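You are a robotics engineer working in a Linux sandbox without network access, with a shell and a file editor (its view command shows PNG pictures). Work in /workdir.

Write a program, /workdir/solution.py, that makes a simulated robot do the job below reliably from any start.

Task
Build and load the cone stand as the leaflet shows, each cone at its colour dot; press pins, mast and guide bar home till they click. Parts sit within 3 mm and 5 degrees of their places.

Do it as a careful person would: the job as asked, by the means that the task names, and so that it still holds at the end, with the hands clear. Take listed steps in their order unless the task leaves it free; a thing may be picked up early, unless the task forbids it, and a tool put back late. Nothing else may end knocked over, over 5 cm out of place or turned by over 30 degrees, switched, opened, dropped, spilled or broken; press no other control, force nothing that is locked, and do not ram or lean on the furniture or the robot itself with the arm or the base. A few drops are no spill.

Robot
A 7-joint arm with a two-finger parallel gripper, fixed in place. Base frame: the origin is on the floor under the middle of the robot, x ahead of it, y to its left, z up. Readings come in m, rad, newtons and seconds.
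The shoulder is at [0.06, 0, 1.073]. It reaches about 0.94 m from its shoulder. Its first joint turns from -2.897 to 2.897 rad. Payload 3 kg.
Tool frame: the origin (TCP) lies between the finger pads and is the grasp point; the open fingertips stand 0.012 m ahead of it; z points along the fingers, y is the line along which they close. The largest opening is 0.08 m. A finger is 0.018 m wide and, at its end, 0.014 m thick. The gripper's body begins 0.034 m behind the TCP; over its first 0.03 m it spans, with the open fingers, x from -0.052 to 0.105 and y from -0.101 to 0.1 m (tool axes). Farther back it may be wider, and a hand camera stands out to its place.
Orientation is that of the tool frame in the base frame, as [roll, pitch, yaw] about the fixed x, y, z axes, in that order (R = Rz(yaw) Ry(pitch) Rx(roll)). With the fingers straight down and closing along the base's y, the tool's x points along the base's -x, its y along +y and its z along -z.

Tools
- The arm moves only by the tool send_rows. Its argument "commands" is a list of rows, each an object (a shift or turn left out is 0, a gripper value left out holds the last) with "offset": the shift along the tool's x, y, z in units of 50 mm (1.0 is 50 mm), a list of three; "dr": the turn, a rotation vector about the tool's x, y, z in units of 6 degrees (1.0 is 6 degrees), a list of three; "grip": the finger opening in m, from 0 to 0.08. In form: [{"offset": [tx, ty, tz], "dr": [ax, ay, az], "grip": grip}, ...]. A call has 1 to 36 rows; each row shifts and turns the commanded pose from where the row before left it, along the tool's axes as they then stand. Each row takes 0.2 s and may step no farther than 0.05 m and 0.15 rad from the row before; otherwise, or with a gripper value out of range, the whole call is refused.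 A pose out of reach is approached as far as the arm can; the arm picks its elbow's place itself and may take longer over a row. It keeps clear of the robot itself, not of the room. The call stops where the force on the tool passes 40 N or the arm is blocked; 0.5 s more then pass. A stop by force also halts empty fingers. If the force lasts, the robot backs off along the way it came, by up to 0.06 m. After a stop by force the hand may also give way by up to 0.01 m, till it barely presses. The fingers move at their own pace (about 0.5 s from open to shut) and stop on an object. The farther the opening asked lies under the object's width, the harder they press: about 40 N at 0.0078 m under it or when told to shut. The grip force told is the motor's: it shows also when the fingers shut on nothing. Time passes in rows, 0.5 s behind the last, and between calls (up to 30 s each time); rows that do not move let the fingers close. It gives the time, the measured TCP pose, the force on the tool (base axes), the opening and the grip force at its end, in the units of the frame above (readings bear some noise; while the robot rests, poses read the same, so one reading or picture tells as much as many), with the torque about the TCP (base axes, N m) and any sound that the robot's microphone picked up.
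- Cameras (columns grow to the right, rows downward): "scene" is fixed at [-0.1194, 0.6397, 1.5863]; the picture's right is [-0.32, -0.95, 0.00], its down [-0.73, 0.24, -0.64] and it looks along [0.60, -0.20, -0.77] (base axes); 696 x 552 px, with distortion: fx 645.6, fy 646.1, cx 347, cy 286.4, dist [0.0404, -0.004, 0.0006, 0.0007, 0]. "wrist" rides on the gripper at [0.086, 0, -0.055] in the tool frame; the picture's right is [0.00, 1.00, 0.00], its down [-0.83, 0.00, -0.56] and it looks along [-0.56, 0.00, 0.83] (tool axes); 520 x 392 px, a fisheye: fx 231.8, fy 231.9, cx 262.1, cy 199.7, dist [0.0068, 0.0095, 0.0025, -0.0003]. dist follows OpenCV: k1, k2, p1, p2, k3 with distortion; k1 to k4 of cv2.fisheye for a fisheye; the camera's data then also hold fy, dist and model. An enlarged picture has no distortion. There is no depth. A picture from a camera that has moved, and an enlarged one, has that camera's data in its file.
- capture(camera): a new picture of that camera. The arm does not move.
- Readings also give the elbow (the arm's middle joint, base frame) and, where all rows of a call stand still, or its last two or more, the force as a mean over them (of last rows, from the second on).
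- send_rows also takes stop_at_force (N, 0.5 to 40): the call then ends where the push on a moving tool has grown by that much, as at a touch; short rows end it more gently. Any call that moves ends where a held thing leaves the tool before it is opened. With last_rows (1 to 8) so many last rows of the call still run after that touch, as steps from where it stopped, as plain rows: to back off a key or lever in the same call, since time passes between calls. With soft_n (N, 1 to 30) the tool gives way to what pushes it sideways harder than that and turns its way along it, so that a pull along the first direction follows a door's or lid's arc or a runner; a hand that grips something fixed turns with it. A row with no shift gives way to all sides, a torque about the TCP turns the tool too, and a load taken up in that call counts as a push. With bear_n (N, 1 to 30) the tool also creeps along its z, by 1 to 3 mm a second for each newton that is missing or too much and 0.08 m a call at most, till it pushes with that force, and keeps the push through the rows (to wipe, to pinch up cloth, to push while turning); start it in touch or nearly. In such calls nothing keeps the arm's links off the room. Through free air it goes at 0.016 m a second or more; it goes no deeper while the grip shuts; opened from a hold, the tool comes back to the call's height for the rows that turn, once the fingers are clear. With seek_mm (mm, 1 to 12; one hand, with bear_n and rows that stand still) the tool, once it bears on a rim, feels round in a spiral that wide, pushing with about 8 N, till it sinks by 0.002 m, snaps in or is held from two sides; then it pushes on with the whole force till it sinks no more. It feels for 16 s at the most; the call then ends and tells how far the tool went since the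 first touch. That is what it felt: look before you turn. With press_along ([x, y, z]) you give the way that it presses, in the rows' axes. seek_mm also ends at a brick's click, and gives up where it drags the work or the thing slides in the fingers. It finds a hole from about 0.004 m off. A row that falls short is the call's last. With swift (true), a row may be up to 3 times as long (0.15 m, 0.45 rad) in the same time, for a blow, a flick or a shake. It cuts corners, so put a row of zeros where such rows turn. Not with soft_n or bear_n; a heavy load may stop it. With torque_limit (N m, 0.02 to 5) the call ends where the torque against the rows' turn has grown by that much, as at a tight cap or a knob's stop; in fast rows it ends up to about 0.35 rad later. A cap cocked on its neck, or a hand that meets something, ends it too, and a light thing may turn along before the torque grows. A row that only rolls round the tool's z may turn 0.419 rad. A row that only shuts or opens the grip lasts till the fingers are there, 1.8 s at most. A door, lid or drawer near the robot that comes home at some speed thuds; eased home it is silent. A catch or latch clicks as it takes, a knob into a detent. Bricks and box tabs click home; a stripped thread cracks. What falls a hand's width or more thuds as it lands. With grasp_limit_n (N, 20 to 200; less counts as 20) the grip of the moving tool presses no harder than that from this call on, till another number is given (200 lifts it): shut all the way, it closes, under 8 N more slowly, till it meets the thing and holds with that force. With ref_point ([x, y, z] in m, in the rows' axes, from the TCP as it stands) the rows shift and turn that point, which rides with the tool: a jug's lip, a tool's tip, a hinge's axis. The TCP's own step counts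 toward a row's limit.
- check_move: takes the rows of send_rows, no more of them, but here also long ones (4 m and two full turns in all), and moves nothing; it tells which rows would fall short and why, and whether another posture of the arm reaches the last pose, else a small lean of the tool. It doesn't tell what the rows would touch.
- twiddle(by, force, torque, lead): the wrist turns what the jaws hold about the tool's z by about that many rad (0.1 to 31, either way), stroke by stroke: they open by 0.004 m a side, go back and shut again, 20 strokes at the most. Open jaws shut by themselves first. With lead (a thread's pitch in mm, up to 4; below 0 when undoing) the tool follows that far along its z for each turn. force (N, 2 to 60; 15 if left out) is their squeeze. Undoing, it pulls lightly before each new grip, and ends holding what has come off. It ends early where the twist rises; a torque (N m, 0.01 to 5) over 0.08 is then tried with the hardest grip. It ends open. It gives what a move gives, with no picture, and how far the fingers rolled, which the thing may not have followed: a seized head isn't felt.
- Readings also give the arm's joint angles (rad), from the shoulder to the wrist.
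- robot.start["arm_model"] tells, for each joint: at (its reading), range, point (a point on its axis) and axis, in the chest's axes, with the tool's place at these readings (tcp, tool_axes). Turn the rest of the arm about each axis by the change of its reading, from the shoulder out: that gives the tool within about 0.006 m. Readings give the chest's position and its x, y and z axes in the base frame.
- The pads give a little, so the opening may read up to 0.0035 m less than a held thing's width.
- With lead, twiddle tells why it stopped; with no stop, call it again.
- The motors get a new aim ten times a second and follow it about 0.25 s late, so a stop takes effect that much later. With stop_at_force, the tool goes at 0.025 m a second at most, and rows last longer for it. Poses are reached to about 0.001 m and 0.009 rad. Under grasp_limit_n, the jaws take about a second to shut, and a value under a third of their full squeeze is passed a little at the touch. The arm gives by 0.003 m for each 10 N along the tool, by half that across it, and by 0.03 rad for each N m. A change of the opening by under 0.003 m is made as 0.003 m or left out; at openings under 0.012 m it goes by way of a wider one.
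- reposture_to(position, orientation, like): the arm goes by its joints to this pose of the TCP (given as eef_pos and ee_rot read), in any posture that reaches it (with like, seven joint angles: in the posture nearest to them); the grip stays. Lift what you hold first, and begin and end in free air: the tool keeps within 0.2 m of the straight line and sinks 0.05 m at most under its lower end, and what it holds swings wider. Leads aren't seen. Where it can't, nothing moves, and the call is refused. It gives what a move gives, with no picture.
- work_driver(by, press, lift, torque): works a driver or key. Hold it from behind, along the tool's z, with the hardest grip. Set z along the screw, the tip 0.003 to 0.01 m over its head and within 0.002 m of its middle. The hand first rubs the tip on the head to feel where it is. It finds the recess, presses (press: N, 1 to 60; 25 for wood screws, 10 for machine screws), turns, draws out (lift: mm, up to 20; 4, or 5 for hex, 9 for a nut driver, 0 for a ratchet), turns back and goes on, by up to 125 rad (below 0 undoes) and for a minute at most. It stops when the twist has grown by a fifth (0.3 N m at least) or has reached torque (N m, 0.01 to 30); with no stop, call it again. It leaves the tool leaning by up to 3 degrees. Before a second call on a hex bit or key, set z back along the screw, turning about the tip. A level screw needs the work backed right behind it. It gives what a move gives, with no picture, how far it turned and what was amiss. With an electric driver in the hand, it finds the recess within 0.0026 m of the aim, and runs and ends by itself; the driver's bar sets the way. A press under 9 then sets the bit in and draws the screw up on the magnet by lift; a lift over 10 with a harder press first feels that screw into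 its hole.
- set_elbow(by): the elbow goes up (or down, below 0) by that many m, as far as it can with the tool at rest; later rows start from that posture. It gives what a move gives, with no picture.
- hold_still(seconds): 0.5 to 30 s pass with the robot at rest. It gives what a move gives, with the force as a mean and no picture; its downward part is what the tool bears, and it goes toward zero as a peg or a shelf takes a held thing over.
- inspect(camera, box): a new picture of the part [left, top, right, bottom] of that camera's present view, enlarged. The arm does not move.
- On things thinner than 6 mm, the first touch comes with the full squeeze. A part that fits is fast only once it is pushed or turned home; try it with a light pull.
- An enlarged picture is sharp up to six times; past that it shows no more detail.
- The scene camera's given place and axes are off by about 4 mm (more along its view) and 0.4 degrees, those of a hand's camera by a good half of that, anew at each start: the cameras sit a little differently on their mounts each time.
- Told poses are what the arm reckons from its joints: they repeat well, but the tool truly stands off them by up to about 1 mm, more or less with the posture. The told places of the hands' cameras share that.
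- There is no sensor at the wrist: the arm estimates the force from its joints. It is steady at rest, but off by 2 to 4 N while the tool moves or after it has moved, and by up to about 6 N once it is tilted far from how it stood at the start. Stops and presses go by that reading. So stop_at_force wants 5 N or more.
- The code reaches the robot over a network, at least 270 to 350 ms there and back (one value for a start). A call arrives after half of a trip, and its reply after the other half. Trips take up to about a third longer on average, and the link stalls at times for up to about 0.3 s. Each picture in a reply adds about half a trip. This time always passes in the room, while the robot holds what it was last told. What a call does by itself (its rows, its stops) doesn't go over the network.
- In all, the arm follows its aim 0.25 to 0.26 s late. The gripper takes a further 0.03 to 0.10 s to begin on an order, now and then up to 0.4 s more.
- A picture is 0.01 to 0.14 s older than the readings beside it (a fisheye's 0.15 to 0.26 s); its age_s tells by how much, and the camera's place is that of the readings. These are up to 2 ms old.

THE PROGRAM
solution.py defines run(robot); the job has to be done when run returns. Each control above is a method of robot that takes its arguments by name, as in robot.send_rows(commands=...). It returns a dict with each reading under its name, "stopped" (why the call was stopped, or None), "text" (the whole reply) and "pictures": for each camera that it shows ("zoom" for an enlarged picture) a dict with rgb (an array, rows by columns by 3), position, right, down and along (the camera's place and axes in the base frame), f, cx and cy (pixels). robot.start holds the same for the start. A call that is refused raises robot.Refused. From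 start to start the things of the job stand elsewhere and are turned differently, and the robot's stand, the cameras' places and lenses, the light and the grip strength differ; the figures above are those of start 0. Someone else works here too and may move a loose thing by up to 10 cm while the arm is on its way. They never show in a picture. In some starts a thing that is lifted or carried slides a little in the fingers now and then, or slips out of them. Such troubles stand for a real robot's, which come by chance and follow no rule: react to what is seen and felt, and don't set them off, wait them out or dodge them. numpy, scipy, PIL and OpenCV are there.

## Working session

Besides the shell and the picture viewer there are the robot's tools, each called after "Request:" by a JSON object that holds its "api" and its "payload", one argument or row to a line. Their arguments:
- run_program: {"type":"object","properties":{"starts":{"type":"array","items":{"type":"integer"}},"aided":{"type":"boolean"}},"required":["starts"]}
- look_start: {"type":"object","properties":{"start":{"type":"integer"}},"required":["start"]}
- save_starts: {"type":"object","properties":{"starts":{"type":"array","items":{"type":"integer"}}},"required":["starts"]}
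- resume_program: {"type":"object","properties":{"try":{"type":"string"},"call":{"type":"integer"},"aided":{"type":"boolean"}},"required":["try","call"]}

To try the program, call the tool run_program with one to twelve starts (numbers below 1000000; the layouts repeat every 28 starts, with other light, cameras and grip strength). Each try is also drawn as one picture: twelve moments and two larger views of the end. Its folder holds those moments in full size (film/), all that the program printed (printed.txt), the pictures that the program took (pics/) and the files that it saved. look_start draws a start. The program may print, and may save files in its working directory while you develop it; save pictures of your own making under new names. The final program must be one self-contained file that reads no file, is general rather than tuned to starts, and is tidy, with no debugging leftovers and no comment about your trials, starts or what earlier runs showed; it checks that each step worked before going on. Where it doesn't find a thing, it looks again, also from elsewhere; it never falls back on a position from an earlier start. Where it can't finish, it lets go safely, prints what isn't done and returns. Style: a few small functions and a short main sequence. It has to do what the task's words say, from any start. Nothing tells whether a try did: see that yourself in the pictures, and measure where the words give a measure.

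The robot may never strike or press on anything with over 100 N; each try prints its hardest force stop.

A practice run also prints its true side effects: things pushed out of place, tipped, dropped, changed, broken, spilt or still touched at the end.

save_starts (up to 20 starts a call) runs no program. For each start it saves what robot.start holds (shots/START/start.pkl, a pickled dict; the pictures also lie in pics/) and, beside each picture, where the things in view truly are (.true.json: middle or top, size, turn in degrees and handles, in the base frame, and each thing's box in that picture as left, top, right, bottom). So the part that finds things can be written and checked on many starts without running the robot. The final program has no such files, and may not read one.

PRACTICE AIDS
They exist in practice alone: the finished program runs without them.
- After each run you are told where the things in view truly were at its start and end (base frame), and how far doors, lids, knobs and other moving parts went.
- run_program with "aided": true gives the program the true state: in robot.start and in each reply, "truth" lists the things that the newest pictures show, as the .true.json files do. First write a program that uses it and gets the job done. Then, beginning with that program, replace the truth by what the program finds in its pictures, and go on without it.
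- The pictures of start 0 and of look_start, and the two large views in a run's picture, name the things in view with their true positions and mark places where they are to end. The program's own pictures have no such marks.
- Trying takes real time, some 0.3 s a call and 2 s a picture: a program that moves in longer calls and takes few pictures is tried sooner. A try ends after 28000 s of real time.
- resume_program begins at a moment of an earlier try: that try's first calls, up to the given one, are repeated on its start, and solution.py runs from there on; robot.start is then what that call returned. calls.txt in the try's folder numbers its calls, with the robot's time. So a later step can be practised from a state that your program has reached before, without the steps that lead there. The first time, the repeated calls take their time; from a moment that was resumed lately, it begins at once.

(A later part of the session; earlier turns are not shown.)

View /workdir/w/a.png

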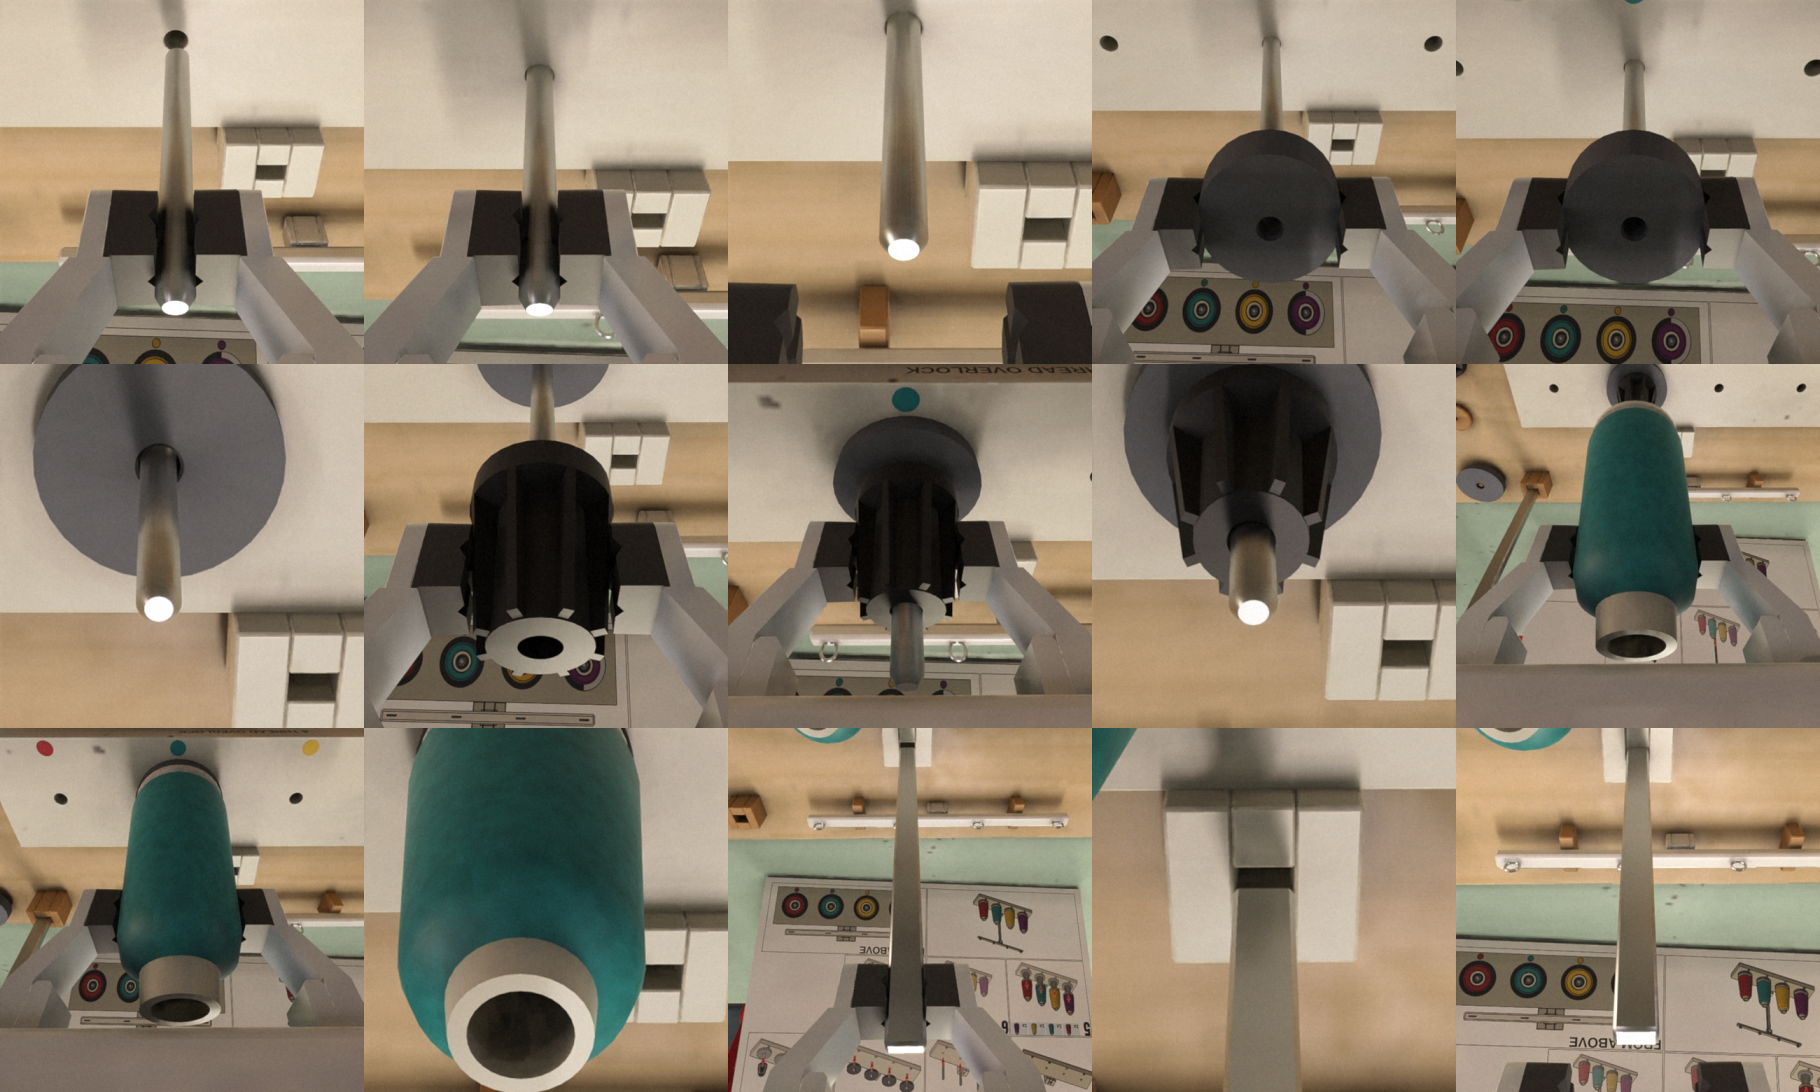

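```bash
cd /workdir && ls -la . src w runs shots && cat build.sh && for f in src/*.py; do echo "#### $f"; cat $f; done
```

```text
.:
total 56
drwxr-xr-x  8 agent agent  4096 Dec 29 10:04 .
drwxr-xr-x 22 root  root   4096 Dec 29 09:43 ..
-rwxr-xr-x  1 agent agent    60 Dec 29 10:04 build.sh
drwxr-xr-x  2 agent agent  4096 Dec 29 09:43 pics
drwxr-xr-x 10 agent agent  4096 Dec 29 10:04 runs
drwxr-xr-x 16 agent agent  4096 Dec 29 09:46 shots
-rw-r--r--  1 agent agent 15867 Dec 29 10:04 solution.py
drwxr-xr-x  2 agent agent  4096 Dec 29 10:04 src
drwxr-xr-x  3 agent agent  4096 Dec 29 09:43 start0
drwxr-xr-x  2 agent agent  4096 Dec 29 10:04 w

runs:
total 40
drwxr-xr-x 10 agent agent 4096 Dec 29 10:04 .
drwxr-xr-x  8 agent agent 4096 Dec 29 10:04 ..
drwxr-xr-x  4 agent agent 4096 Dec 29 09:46 002_start0
drwxr-xr-x  4 agent agent 4096 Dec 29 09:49 003_start0
drwxr-xr-x  4 agent agent 4096 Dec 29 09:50 004_start0
drwxr-xr-x  4 agent agent 4096 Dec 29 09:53 005_start0
drwxr-xr-x  4 agent agent 4096 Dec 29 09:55 006_start0
drwxr-xr-x  4 agent agent 4096 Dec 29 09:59 007_start1
drwxr-xr-x  4 agent agent 4096 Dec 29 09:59 007_start12
drwxr-xr-x  4 agent agent 4096 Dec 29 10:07 008_start0

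shots:
total 64
drwxr-xr-x 16 agent agent 4096 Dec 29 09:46 .
drwxr-xr-x  8 agent agent 4096 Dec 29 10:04 ..
drwxr-xr-x  3 agent agent 4096 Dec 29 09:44 0
drwxr-xr-x  3 agent agent 4096 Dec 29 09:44 1
drwxr-xr-x  3 agent agent 4096 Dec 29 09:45 10
drwxr-xr-x  3 agent agent 4096 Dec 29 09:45 11
drwxr-xr-x  3 agent agent 4096 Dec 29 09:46 12
drwxr-xr-x  3 agent agent 4096 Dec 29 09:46 13
drwxr-xr-x  3 agent agent 4096 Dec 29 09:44 2
drwxr-xr-x  3 agent agent 4096 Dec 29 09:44 3
drwxr-xr-x  3 agent agent 4096 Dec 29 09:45 4
drwxr-xr-x  3 agent agent 4096 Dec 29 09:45 5
drwxr-xr-x  3 agent agent 4096 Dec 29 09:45 6
drwxr-xr-x  3 agent agent 4096 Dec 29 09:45 7
drwxr-xr-x  3 agent agent 4096 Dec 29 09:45 8
drwxr-xr-x  3 agent agent 4096 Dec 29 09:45 9

src:
total 32
drwxr-xr-x 2 agent agent 4096 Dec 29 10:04 .
drwxr-xr-x 8 agent agent 4096 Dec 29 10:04 ..
-rw-r--r-- 1 agent agent 1985 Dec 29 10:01 10_head.py
-rw-r--r-- 1 agent agent 1709 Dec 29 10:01 20_shapes.py
-rw-r--r-- 1 agent agent 1997 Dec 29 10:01 30_camera.py
-rw-r--r-- 1 agent agent 4521 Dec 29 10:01 40_fit.py
-rw-r--r-- 1 agent agent 1331 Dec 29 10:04 50_arm.py

w:
total 5660
drwxr-xr-x 2 agent agent    4096 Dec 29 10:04 .
drwxr-xr-x 8 agent agent    4096 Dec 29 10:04 ..
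-rw-r--r-- 1 agent agent 2709899 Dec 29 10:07 a.png
-rw-r--r-- 1 agent agent 3015554 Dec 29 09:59 b.png
-rw-r--r-- 1 agent agent    1878 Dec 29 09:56 ba.py
-rw-r--r-- 1 agent agent    1144 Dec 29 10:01 ba2.py
-rw-r--r-- 1 agent agent     652 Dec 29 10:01 dev.py
-rw-r--r-- 1 agent agent    1095 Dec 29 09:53 e1.py
-rw-r--r-- 1 agent agent    1166 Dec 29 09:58 e2.py
-rw-r--r-- 1 agent agent    4324 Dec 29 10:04 e3.py
-rw-r--r-- 1 agent agent    3912 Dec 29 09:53 lib0.py
-rw-r--r-- 1 agent agent    3053 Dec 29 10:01 meas.py
-rw-r--r-- 1 agent agent     637 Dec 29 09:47 mont.py
-rw-r--r-- 1 agent agent     176 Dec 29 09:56 mount0.npy
-rw-r--r-- 1 agent agent     516 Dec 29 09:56 t1.py
-rw-r--r-- 1 agent agent     924 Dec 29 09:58 t2.py
-rw-r--r-- 1 agent agent    1000 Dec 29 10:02 t3.py
#!/bin/sh
cd /workdir; cat src/[0-9]*.py "$@" > solution.py
#### src/10_head.py
"""Build and load the overlock cone stand: pins, felt pads, holders, cones, mast, guide bar.

Parts are found with the wrist camera by fitting their outlines, measured again in the hand,
set down by feel and checked by sight.  Lengths are in metres and angles in radians.
"""
import itertools
from collections import namedtuple

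import cv2
import numpy as np
from scipy import ndimage
from scipy.optimize import least_squares
from scipy.spatial import cKDTree
from scipy.spatial.transform import Rotation

MM = 0.001
DEG = np.pi / 180
X, Y, Z = np.eye(3)


class Trouble(Exception):
    """A step did not work."""


# ---------------------------------------------------------------- geometry

def unit(v):
    return v / np.maximum(np.linalg.norm(v, axis=-1, keepdims=True), 1e-12)


def turn(vector):
    return cv2.Rodrigues(np.asarray(vector, float))[0]


def angle(a, b):
    return np.arccos(np.clip(unit(a) @ unit(b), -1, 1))


def swing(a, b):
    """The shortest rotation that takes direction a to direction b."""
    return turn(unit(np.cross(a, b)) * angle(a, b))


def grid(*ranges):
    return np.array(list(itertools.product(*ranges)), float)


class Pose:
    """A place p and axes R; pose @ pose chains them and pose(points) maps points."""

    def __init__(self, p, R=np.eye(3)):
        self.p, self.R = np.array(p, float), np.array(R, float)

    def __matmul__(self, other):
        return Pose(self(other.p), self.R @ other.R)

    def __call__(self, points):
        return np.asarray(points) @ self.R.T + self.p

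    @property
    def inv(self):
        return Pose(-self.p @ self.R, self.R.T)

    @property
    def axis(self):
        return self.R[:, 2]

    def shifted(self, by):
        return Pose(self.p + by, self.R)

    def nudged(self, step, about=np.zeros(3)):
        """Shifted by step[:3] and turned by step[3:] round one of its points, in its own axes."""
        R = turn(step[3:])
        return self @ Pose(step[:3] + about - R @ about, R)


#### src/20_shapes.py
# ---------------------------------------------------------------- outlines

Edges = namedtuple("Edges", "at along face_a face_b convex sharp")
ROUND = np.array([(np.cos(a), np.sin(a)) for a in np.arange(48) * 7.5 * DEG])


def oblong(x, y):
    return np.array([(x, y), (-x, y), (-x, -y), (x, -y)]) / 2


def solid(section, profile, pose=Pose((0, 0, 0)), pitch=2 * MM):
    """Points on the edges of a cross-section swept along a profile of (scale, height) in mm.

    The profile runs up the outside.  Its first and last entries only tell how the faces go on.
    """
    rings = np.array([np.c_[section * s, np.full(len(section), z)] for s, z in profile]) * MM
    after = np.roll(rings, -1, 1)
    faces = unit(np.cross(after[:-1] - rings[1:], after[1:] - rings[:-1]))
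    found = []

    def add(start, end, a, b, convex, sharp):
        n = int(np.ceil(np.linalg.norm(end - start) / pitch))
        found.extend((start + (end - start) * (i + 0.5) / n, unit(end - start), a, b, convex, sharp)
                     for i in range(n))

    for i, j in itertools.product(range(1, len(rings) - 1), range(len(section))):
        below, above = faces[i - 1, j], faces[i, j]
        add(rings[i, j], after[i, j], below, above, (rings[i + 1, j] - rings[i, j]) @ below < 0,
            below @ above < 0.8)
        if i < len(rings) - 2 and profile[i + 1][1] > profile[i][1]:
            add(rings[i, j], rings[i + 1, j], faces[i, j - 1], above, True, faces[i, j - 1] @ above < 0.8)
    at, along, a, b, convex, sharp = map(np.array, zip(*found))
    return Edges(pose(at), along @ pose.R.T, a @ pose.R.T, b @ pose.R.T, convex, sharp)


def joined(*solids):
    return Edges(*map(np.concatenate, zip(*solids)))


#### src/30_camera.py
# ---------------------------------------------------------------- pictures

class View:
    """A picture and its camera, corrected by `mount` (a shift and a turn in the camera's axes)."""

    def __init__(self, data, mount=np.zeros(6), hidden=None):
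        u, _, v = np.linalg.svd(np.stack([data["right"], data["down"], data["along"]], 1))
        self.told = Pose(data["position"], u @ v)
        self.pose = self.told.nudged(mount)
        self.f = np.array([data["f"], data.get("fy", data["f"])])
        self.centre = np.array([data["cx"], data["cy"]])
        self.model, self.dist = data.get("model"), data.get("dist")
        self.rgb, self.hidden, self.blurs = data.get("rgb"), hidden, {}

    def pixels(self, points):
        q = self.pose.inv(points)
        if self.model == "fisheye":
            r = np.maximum(np.hypot(q[..., 0], q[..., 1]), 1e-9)
            t = np.arctan2(r, q[..., 2])
            flat = q[..., :2] * (t * np.polyval([*self.dist[::-1], 1], t * t) / r)[..., None]
        else:
            flat = q[..., :2] / np.maximum(q[..., 2:], 1e-3)
            if self.model:
                flat = flat * np.polyval([self.dist[1], self.dist[0], 1], (flat ** 2).sum(-1))[..., None]
        return flat * self.f + self.centre

    def shows(self, pixels):
        height, width = self.rgb.shape[:2]
        x, y = np.moveaxis(np.round(pixels).astype(int), -1, 0)
        inside = (x > 1) & (y > 1) & (x < width - 2) & (y < height - 2)
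        if self.hidden is not None:
            inside &= self.hidden[np.clip(y, 0, height - 1), np.clip(x, 0, width - 1)] == 0
        return inside

    def blurred(self, sigma):
        level = max(-1, round(2 * np.log2(sigma)))
        if level not in self.blurs:
            self.blurs[level] = cv2.GaussianBlur(self.rgb.astype("f4"), (0, 0), 2 ** (level / 2))
        return self.blurs[level]


def sample(image, pixels):
    return cv2.remap(image, pixels.astype("f4"), None, cv2.INTER_LINEAR, borderMode=cv2.BORDER_REPLICATE)


#### src/40_fit.py
# ---------------------------------------------------------------- fitting outlines to pictures

STEPS = np.arange(-12, 13)


def outline(edges, pose, view):
    """The edge points that face a camera, their outward normals across the sight line, and which are rims."""
    sight = pose.inv(view.pose.p) - edges.at
    a, b = (edges.face_a * sight).sum(1) > 0, (edges.face_b * sight).sum(1) > 0
    rim = (a != b) & edges.convex
    keep = (rim | (a & b & edges.sharp)) & view.shows(view.pixels(pose(edges.at)))
    normal = unit(np.cross(edges.along[keep], sight[keep]))
    normal *= np.where(((edges.face_a + edges.face_b)[keep] * normal).sum(1) < 0, -1, 1)[:, None]
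    return edges.at[keep], normal, rim[keep]


def edge_strength(view, points, normals, step, rim, colour):
    """Edges met across each outline point: their offsets (in steps) and strengths (0 to 1)."""
    at = view.pixels(points)
    across = view.pixels(points + normals * step) - at
    image = view.blurred(0.6 * np.median(np.linalg.norm(across, axis=1)))
    line = at[:, None] + across[:, None] * np.arange(STEPS[0] - 2, STEPS[-1] + 3)[:, None]
    aside = across[:, None, ::-1] * (1.5, -1.5)
    left, right = sample(image, line + aside), sample(image, line - aside)
    seen = (left + right + sample(image, line)) / 3
    level = np.sqrt(np.median(seen.mean(2), axis=1)[:, None] / 128 + 0.1)
    change = np.linalg.norm(seen[:, 2:] - seen[:, :-2], axis=2) / level
    slant = np.linalg.norm(left - right, axis=2)[:, 1:-1] / level
    before, here, after = change[:, :-2], change[:, 1:-1], change[:, 2:]
    offset = STEPS + np.clip((after - before) / (2 * np.maximum(2 * here - before - after, 1e-6)), -0.5, 0.5)
    clear = np.maximum(here - slant[:, 1:-1], 0) ** 2
    strength = clear / (clear + 12 ** 2) * (here >= before) * (here > after)
    if colour is not None:
        match = colour(seen)
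        strength *= np.where(rim[:, None], np.clip(2 * (match[:, :-4] - match[:, 4:]), 0.1, 1), 0.5)
    return offset, strength


def fit(edges, guess, views, spread, colour=None, about=np.zeros(3), finest=0.1 * MM):
    """The pose that lays the outline on the pictures' edges, and the share of it that found one.

    `spread` tells how far off the guess may be: shifts and turns round `about`, in its own axes.
    """
    random = np.random.default_rng(0)
    spread, total = np.array(spread, float), np.zeros(6)
    step = max(np.linalg.norm(spread[:3]) + np.ptp(edges.at, axis=0).max() / 2 * spread[3:].max(), 4 * finest) / 6
    stages = [step, *np.geomspace(step, finest, 2 + int(np.log2(max(step / finest, 1))))]
    for stage, step in enumerate(stages):
        pose, slopes, offsets, strengths = guess.nudged(total * spread, about), [], [], []
        for view in views:
            at, normal, rim = outline(edges, pose, view)
            if len(at):
                offset, strength = edge_strength(view, pose(at), normal @ pose.R.T, step, rim, colour)
                slopes.append(np.c_[normal, np.cross(at - about, normal)] * spread / step)
                offsets.append(offset)
                strengths.append(strength)
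        if sum(map(len, slopes)) < 20:
            return guess, 0.0
        slopes, offsets, strengths = map(np.concatenate, (slopes, offsets, strengths))
        change = np.zeros(6)
        if stage < 3:
            table = ndimage.gaussian_filter1d(strengths, 1.0, axis=1, mode="constant")
            table = np.pad(np.minimum(table, 0.4), ((0, 0), (1, 1)))
            for scale in np.array([1, 0.5, 0.25]) * min(1, 3 / np.abs(slopes).sum(1).mean() * 3):
                tries = np.r_[[change], change + random.normal(size=(500, 6)) * scale]
                index = np.clip(np.round(tries @ slopes.T) - STEPS[0] + 1, 0, len(STEPS) + 1).astype(int)
                worth = table[np.arange(len(table)), index].mean(1) - 0.002 * ((total + tries) ** 2).sum(1)
                change = tries[worth.argmax()]
        for width in (2, 1.5, 1.5, 1, 1, 1):
            near = strengths * np.exp(-0.5 * ((offsets - (slopes @ change)[:, None]) / width) ** 2)
            weight = near.sum(1) / (near.sum(1) + 0.3) / (4 * width ** 2)
            aim = (near * offsets).sum(1) / (near.sum(1) + 1e-9)
            change = np.linalg.solve((slopes.T * weight) @ slopes + np.eye(6), slopes.T @ (weight * aim) - total)
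        total = total + change
    near = strengths * np.exp(-0.5 * ((offsets - (slopes @ change)[:, None]) / 2) ** 2)
    return guess.nudged(total * spread, about), float(near.max(1).mean())


#### src/50_arm.py
# ---------------------------------------------------------------- the arm

LENS = Pose((0.086, 0, -0.055), np.c_[Y, turn(Y * -34.2 * DEG) @ -X, turn(Y * -34.2 * DEG) @ Z])


def facing(yaw, tilt=0.0):
    """Tool axes with the fingers down, the camera looking toward `yaw` and the tips swung that way by `tilt`."""
    return turn(Z * yaw) @ turn(Y * (np.pi - tilt))


def yaw_of(R):
    return np.arctan2(-R[0, 1], R[1, 1])


def wrapped(a):
    return (a + np.pi) % (2 * np.pi) - np.pi


def between(a, b, spin=None, step=0.04):
    """Poses that ease from a to b in a straight line, turning by `spin` about the vertical."""
    spin = wrapped(yaw_of(b.R) - yaw_of(a.R)) if spin is None else spin
    lean = Rotation.from_matrix(a.R.T @ turn(-Z * spin) @ b.R).as_rotvec()
    rows = max(np.linalg.norm(b.p - a.p) / step, (abs(spin) + np.linalg.norm(lean)) / 0.13, 0.5)
    pace = np.ones(int(np.ceil(rows)) + (rows > 1.5))
    if len(pace) > 2:
        pace[[0, -1]] = 0.5
    return [Pose(a.p + (b.p - a.p) * t, turn(Z * spin * t) @ a.R @ turn(lean * t))
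            for t in np.cumsum(pace) / pace.sum()]


def as_rows(path):
    steps = [a.inv @ b for a, b in zip(path, path[1:])]
    return [{"offset": (s.p / 0.05).tolist(), "dr": (Rotation.from_matrix(s.R).as_rotvec() / (6 * DEG)).tolist()}
            for s in steps]
```

View /workdir/start0/pics/000_scene.png

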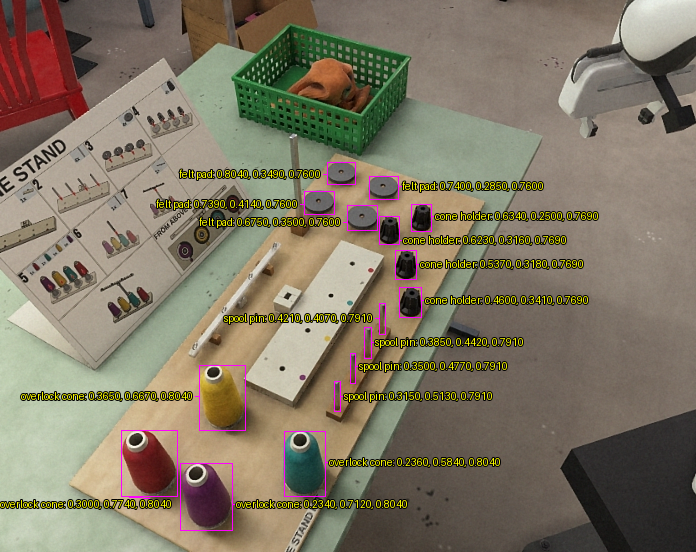

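View /workdir/start0/pics/000_wrist.png

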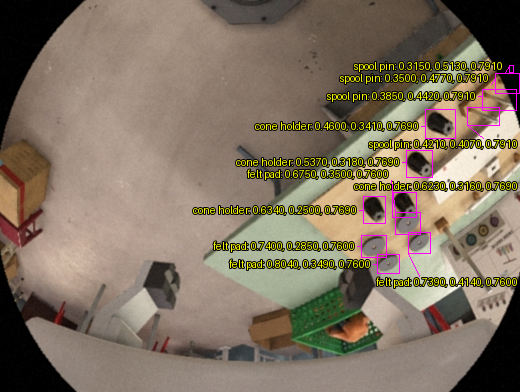

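```bash
cd /workdir && cat w/e3.py w/dev.py w/ba.py w/mont.py; python -c "
import pickle
s=pickle.load(open('shots/0/start.pkl','rb'))
for k,v in s.items():
    if k=='pictures':
        for c,d in v.items(): print(c,{a:(b if a!='rgb' else b.shape) for a,b in d.items()})
    elif k!='text': print(k,v)
print(s['text'])
"; ls shots/0/pics; cat shots/0/pics/*scene.true.json | head -c 1500
```

```text
import pickle
np.set_printoptions(precision=4,suppress=True,linewidth=170)
KEYS={'stopped', 'text', 'time_s', 'eef_pos', 'ee_rot', 'ft_force', 'torque', 'gripper_width', 'gripper_force', 'joint angles', 'elbow', "joints allow a turn about the tool's z of", 'chest position', 'chest axes', 'truth', 'pictures','mean force'}
class A:
    def __init__(s,robot):
        s.robot=robot; s.r=robot.start; s.aim=s.meas(); s.log=[]
    def meas(s): return Pose(s.r['eef_pos'],Rotation.from_euler('xyz',s.r['ee_rot']).as_matrix())
    def go(s,p,R=None,grip=None,step=0.04,rest=1,**kw):
        b=Pose(p,s.aim.R if R is None else R)
        path=between(s.aim,b,step=step)+[b]*rest
        rows=as_rows([s.aim]+path)
        if grip is not None: rows[0]['grip']=grip
        s.r=s.robot.send_rows(commands=rows,**kw); s.aim=b; m=s.meas()
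        print('go',b.p,'err',(m.p-b.p)*1e3,'F',s.r['ft_force'],'w',s.r['gripper_width'],s.r['gripper_force'],s.r['stopped'],s.r['time_s'],{k:v for k,v in s.r.items() if k not in KEYS})
        if s.r['stopped'] or any('reach' in k for k in s.r) or 'bear_n' in kw: s.aim=m
    def up(s,d,**kw): s.go(s.aim.p+Z*d,**kw)
    def zoom(s,P,tag):
        v=View(dict(position=(s.aim@LENS).p,right=(s.aim@LENS).R[:,0],down=(s.aim@LENS).R[:,1],along=(s.aim@LENS).R[:,2],f=231.8,cx=262.1,cy=199.7,dist=[0.0068,0.0095,0.0025,-0.0003],model='fisheye'))
        u=v.pixels(np.array(P)); lo=np.maximum(u.min(0)-6,0); hi=np.minimum(u.max(0)+6,[520,392])
        z=s.robot.inspect(camera='wrist',box=[int(lo[0]),int(lo[1]),int(hi[0]),int(hi[1])])['pictures']['zoom']
        s.log.append((tag,z,{k:v for k,v in s.r.items() if k!='pictures'})); pickle.dump(s.log,open('log.pkl','wb'))
    def hand(s,tag,x,y,z): s.zoom(s.aim(grid(x,y,z)),tag)
K=Pose([0.4814,0.4886,0.749],turn(Z*-45*DEG))
k=lambda *a:K(np.array(a)*MM)
def run(robot):
    a=A(robot); F=facing(45*DEG)
    a.go(k(0,-101,200),F,grip=0.03)
    a.go(k(15,-101,110)); a.up(-0.035,rest=2); a.go(a.aim.p,grip=0,rest=4); a.up(0.06)
    a.go(k(38.5,0,22+75+10),rest=3); a.hand('pin',[-.006,.006],[-.01,.01],[-.015,.09])
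    a.up(-0.035,stop_at_force=10); a.hand('pin2',[-.006,.006],[-.01,.01],[-.015,.09])
    for i in range(8): a.up(-0.002,rest=2)
    a.hand('pin3',[-.006,.006],[-.01,.01],[-.015,.09])
    a.go(a.aim.p,grip=0.03,rest=3); a.up(0.05); a.zoom([k(38.5,0,22),k(38.5,0,110)],'pin4')
    # pad
    a.go(k(234,38,200),facing(45*DEG,0),grip=0.075); a.go(k(234,38,60)); a.go(k(234,38,16),rest=2,stop_at_force=10); a.go(a.aim.p,grip=0,rest=5,grasp_limit_n=20); a.up(0.12)
    a.go(k(38.5,0,120),rest=3); a.hand('pad',[-.03,.03],[-.03,.03],[-.005,.04])
    a.go(k(38.5,0,62),stop_at_force=8); a.hand('pad2',[-.03,.03],[-.03,.03],[-.005,.04])
    a.go(a.aim.p,grip=0.075,rest=3); a.up(0.09);a.zoom([k(38.5,0,22),k(38.5,0,110),k(0,0,22),k(70,0,22)],'pad3')
    # holder
    h=np.array([0.537,0.318,0.749])
    a.go(h+Z*0.14,grip=0.05); a.go(h+Z*0.028,rest=2); a.go(a.aim.p,grip=0,rest=5,grasp_limit_n=40); a.up(0.12)
    a.go(k(38.5,0,135),rest=3); a.hand('holder',[-.02,.02],[-.02,.02],[-.015,.05])
    a.go(k(38.5,0,62),stop_at_force=8); a.hand('holder2',[-.03,.03],[-.03,.03],[-.015,.04])
    a.go(a.aim.p,grip=0.05,rest=3); a.up(0.09);a.zoom([k(38.5,0,22),k(38.5,0,110),k(0,0,22),k(70,0,22)],'holder3')
    # cone
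    h=np.array([0.236,0.584,0.749])
    a.up(0.05);a.go(h+Z*0.2,grip=0.066); a.go(h+Z*0.083,rest=2); a.go(a.aim.p,grip=0,rest=5); a.up(0.13)
    a.go(k(38.5,0,200),rest=3); a.hand('cone',[-.03,.03],[-.03,.03],[-.03,.11])
    a.go(k(38.5,0,105),stop_at_force=8); a.hand('cone2',[-.03,.03],[-.03,.03],[-.03,.11])
    a.go(a.aim.p,grip=0.066,rest=3); a.up(0.09);a.zoom([k(38.5,0,22),k(38.5,0,150),k(0,0,22),k(70,0,22)],'cone3')
    # mast
    h=np.array([0.689,0.463,0.749])
    a.up(0.07,grip=0.035);a.go(h+Z*0.26,facing(45*DEG,10*DEG)); a.go(h+Z*0.198,rest=2); a.go(a.aim.p,grip=0,rest=5,grasp_limit_n=200); a.up(0.05)
    a.go(k(0,57.3,32+198+10),rest=3); a.zoom([a.aim.p+Z*.02,a.aim.p-Z*0.22],'mast');a.zoom([a.aim.p-Z*.16,a.aim.p-Z*0.22,k(30,57,32),k(-30,57,32)],'mast1')
    a.up(-0.045,stop_at_force=10);a.zoom([a.aim.p-Z*.14,k(30,57,32),k(-30,57,32)],'mast2')
    for i in range(8): a.up(-0.002,rest=2)
    a.go(a.aim.p,grip=0.03,rest=3); a.up(0.05); a.zoom([k(0,57,22),k(0,57,230)],'mast4')
    robot.capture(camera='scene')
import glob,pickle,sys,json,time
sys.path.insert(0,'/workdir/w')
from mont import mont
for _f in sorted(glob.glob('/workdir/src/[0-9]*.py')): exec(compile(open(_f).read(),_f,'exec'))
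np.set_printoptions(precision=4,suppress=True,linewidth=170)
def draw(view,items,scale=1):
    im=cv2.resize(view.rgb[...,::-1],None,fx=scale,fy=scale,interpolation=cv2.INTER_CUBIC).copy()
    for it in items:
        edges,pose=it[:2]; col=it[2] if len(it)>2 else (0,255,0)
        at,n,rim=outline(edges,pose,view)
        for u in (view.pixels(pose(at))+0.5)*scale-0.5: cv2.circle(im,tuple(np.round(u*16).astype(int).tolist()),10,col,-1,cv2.LINE_AA,4)
    return im
import sys; sys.path.insert(0,'w')
from lib0 import *
from scipy.optimize import least_squares
from scipy import ndimage as ndi
L=pickle.load(open('runs/006_start0/log.pkl','rb'))
B=np.array([0.481,0.488,0.765]); U=np.array([1,-1,0])/2**.5; V=np.array([1,1,0])/2**.5
obs=[]
for n,(t,z,r) in enumerate(L):
    if t!='base': continue
    c=Cam(z); g=z['rgb'].astype(float)
    bg=np.stack([ndi.median_filter(g[::2,::2,k],21) for k in range(3)],-1); bg=cv2.resize(bg,(520,520))
    d=1-(g/bg).min(-1)
    lab,m=ndi.label(d>0.25)
    for i,s in enumerate(ndi.find_objects(lab)):
        M=lab==i+1
        if not 30<M.sum()<600: continue
        M2=ndi.binary_dilation(M,iterations=2); lev=np.percentile(d[M],40)
        w=np.clip(d/lev,0,1)*M2; w=np.clip((w-0.2)/0.6,0,1); y,x=ndi.center_of_mass(w)
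        P=c.on([x,y],0.766); u,v=(P-B)@U,(P-B)@V
        k=round(u/0.075+1.5)
        if 0<=k<4 and abs(u-(k-1.5)*0.075)<0.012:
            if abs(v)<0.008: obs.append((n,k,np.array([x,y])))
            elif abs(v+0.034)<0.008: obs.append((n,k+4,np.array([x,y])))
print(len(obs))
X0=np.array([B+U*(k%4-1.5)*0.075-V*0.034*(k//4) for k in range(8)])
def res(x):
    X=x[6:].reshape(8,3)
    out=[]
    for n,k,uv in obs:
        c=Cam(L[n][1],x[:6]); out.append((c.px(X[k])-uv)/c.f*np.linalg.norm(X[k]-c.C)*1e3)
    return np.concatenate(out)
x0=np.r_[np.zeros(6),X0.ravel()]
s=least_squares(res,x0,loss='soft_l1',f_scale=0.3,x_scale=1e-3)
print('mount',s.x[:6]*1e3); X=s.x[6:].reshape(8,3); print(X); print(np.c_[(X-B)@U,(X-B)@V]*1e3)
r=s.fun.reshape(-1,2)
for n in sorted(set(o[0] for o in obs)):
    m=np.array([o[0]==n for o in obs]); print(n,m.sum(),r[m].mean(0),r[m].std(0))
J=s.jac; print(np.sqrt(np.diag(np.linalg.inv(J.T@J)))[:9]*1e3*0.3)
np.save('w/mount0.npy',s.x[:6])
for t,z,r in L[:24:3]:
    p,R=pose(r); print(R.T@(z['position']-p)*1e3, R.T@z['along'],R.T@z['right'])
import sys, cv2, numpy as np
def mont(files, out, cols=2, scale=1.0):
    ims=[cv2.imread(f) if isinstance(f,str) else f for f in files]
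    if scale!=1: ims=[cv2.resize(i,None,fx=scale,fy=scale,interpolation=cv2.INTER_AREA if scale<1 else cv2.INTER_CUBIC) for i in ims]
    h=max(i.shape[0] for i in ims); w=max(i.shape[1] for i in ims)
    rows=(len(ims)+cols-1)//cols
    M=np.zeros((rows*h,cols*w,3),np.uint8)
    for k,i in enumerate(ims):
        M[k//cols*h:k//cols*h+i.shape[0],k%cols*w:k%cols*w+i.shape[1]]=i
    cv2.imwrite(out,M)
if __name__=='__main__':
    mont(sys.argv[4:],sys.argv[1],int(sys.argv[2]),float(sys.argv[3]))
stopped None
time_s 0.0
eef_pos [0.4839, 0.0377, 1.0297]
ee_rot [3.141, 0.0, 3.141]
ft_force [0.0, 0.0, 0.0]
torque [0.0, 0.0, 0.0]
gripper_width 0.0802
gripper_force 0.0
joint angles [0.075, -0.318, 0.014, 2.525, 0.005, 0.934, 0.084]
elbow [0.04, 0.0001, 1.3991]
chest position [-0.0, -0.0001, 1.0729]
chest axes [[1.0, 0.0002, 0.0], [-0.0002, 1.0, 0.0], [0.0, 0.0, 1.0]]
scene {'position': array([-0.1194,  0.6397,  1.5863]), 'right': array([-0.3157, -0.9489,  0.    ]), 'down': array([-0.7319,  0.2435, -0.6365]), 'along': array([ 0.6039, -0.2009, -0.7713]), 'f': 645.6, 'cx': 347.0, 'cy': 286.4, 'fy': 646.1, 'dist': array([ 0.0404, -0.004 ,  0.0006,  0.0007,  0.    ]), 'model': 'radial', 'age_s': 0.067, 'rgb': (552, 696, 3)}
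wrist {'position': array([0.3988, 0.0383, 1.0848]), 'right': array([-0.e+00,  1.e+00, -3.e-04]), 'down': array([8.278e-01, 2.000e-04, 5.610e-01]), 'along': array([ 5.610e-01, -3.000e-04, -8.278e-01]), 'f': 231.8, 'cx': 262.1, 'cy': 199.7, 'fy': 231.9, 'dist': array([ 0.0068,  0.0095,  0.0025, -0.0003]), 'model': 'fisheye', 'age_s': 0.228, 'rgb': (392, 520, 3)}
arm_model {'at': [0.07487, -0.31713, 0.01326, 2.52567, 0.00506, 0.93305, 0.0843], 'range': [[-2.86234, 2.86234], [-1.72788, 1.72788], [-2.86234, 2.86234], [0.10472, 3.03687], [-2.86234, 2.86234], [-0.57596, 3.12414], [-3.64774, 2.07694]], 'point': [[0.06, 0.0, 0.0], [0.06, 0.0, 0.0], [-0.0383, -0.0074, 0.3002], [0.0398, -0.0004, 0.326], [0.3961, 0.0302, 0.1636], [0.3961, 0.0302, 0.1636], [0.4838, 0.0376, 0.0566]], 'axis': [[0.0, 0.0, 1.0], [-0.0748, 0.9972, 0.0], [-0.311, -0.0233, 0.9501], [-0.0874, 0.9962, -0.0041], [0.8006, 0.0677, -0.5954], [-0.0843, 0.9964, 0.0], [-0.0001, 0.0, -1.0]], 'slides': [False, False, False, False, False, False, False], 'tcp': [0.4838, 0.0376, -0.0434], 'tool_axes': [[-1.0, -0.0002, 0.0001], [-0.0002, 1.0, 0.0], [-0.0001, 0.0, -1.0]]}
time_s: 0.0
eef_pos: [0.4839, 0.0377, 1.0297]
ee_rot: [3.141, 0.0, 3.141]
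ft_force: [0.0, 0.0, 0.0]
torque: [0.0, 0.0, 0.0]
gripper_width: 0.0802
gripper_force: 0.0
joint angles: [0.075, -0.318, 0.014, 2.525, 0.005, 0.934, 0.084]
elbow: [0.04, 0.0001, 1.3991]
chest position: [-0.0, -0.0001, 1.0729]
chest axes: [[1.0, 0.0002, 0.0], [-0.0002, 1.0, 0.0], [0.0, 0.0, 1.0]]
000_scene.json
000_scene.png
000_scene.true.json
000_wrist.json
000_wrist.png
000_wrist.true.json
{"time_s": 0.0, "things": [{"name": "felt pad", "centre": [0.739, 0.414, 0.76], "size": [0.053, 0.056, 0.008], "yaw": -45.0, "tilt": 0, "foot_top_z": [0.756, 0.764], "box": [304, 191, 334, 214]}, {"name": "cone holder", "centre": [0.623, 0.316, 0.769], "size": [0.034, 0.034, 0.04], "yaw": -141.0, "tilt": 0, "foot_top_z": [0.749, 0.789], "box": [379, 216, 399, 244]}, {"name": "overlock cone", "centre": [0.234, 0.712, 0.804], "size": [0.056, 0.053, 0.11], "yaw": -45.0, "tilt": 0, "foot_top_z": [0.749, 0.859], "box": [180, 463, 232, 530]}, {"name": "felt pad", "centre": [0.804, 0.349, 0.76], "size": [0.053, 0.056, 0.008], "yaw": -45.0, "tilt": 0, "foot_top_z": [0.756, 0.764], "box": [327, 162, 355, 184]}, {"name": "cone holder", "centre": [0.537, 0.318, 0.769], "size": [0.034, 0.034, 0.04], "yaw": 0.0, "tilt": 0, "foot_top_z": [0.749, 0.789], "box": [395, 250, 416, 279]}, {"name": "overlock cone", "centre": [0.365, 0.667, 0.804], "size": [0.056, 0.053, 0.11], "yaw": -132.0, "tilt": 0, "foot_top_z": [0.749, 0.859], "box": [199, 365, 245, 430]}, {"name": "felt pad", "centre": [0.675, 0.35, 0.76], "size": [0.053, 0.056, 0.008], "yaw": -45.0, "tilt": 0, "foot_top_z": [0.756, 0.764], "box": [347, 205, 377, 230]}, {"name": "cone holder", "centre": [0.634, 0.25, 0.769], "size": [0.034, 0.034, 0.04], "yaw": -162.0, "tilt": 0, "foot_top_z": [0.749, 0.789], "box": [411, 204, 431, 231]}, {"name":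 "overlock cone", "centre": [0.236, 0.584, 0.804], "size": [0.056, 0.053, 0.11], "yaw": 112.0, 
```

```bash
cd /workdir && python w/mont.py w/a.png 3 0.9 shots/2/pics/*scene.png shots/5/pics/*scene.png shots/8/pics/*scene.png shots/9/pics/*scene.png shots/12/pics/*scene.png shots/13/pics/*scene.png; ls shots/2/pics
```

```text
000_scene.json
000_scene.png
000_scene.true.json
000_wrist.json
000_wrist.png
000_wrist.true.json
```

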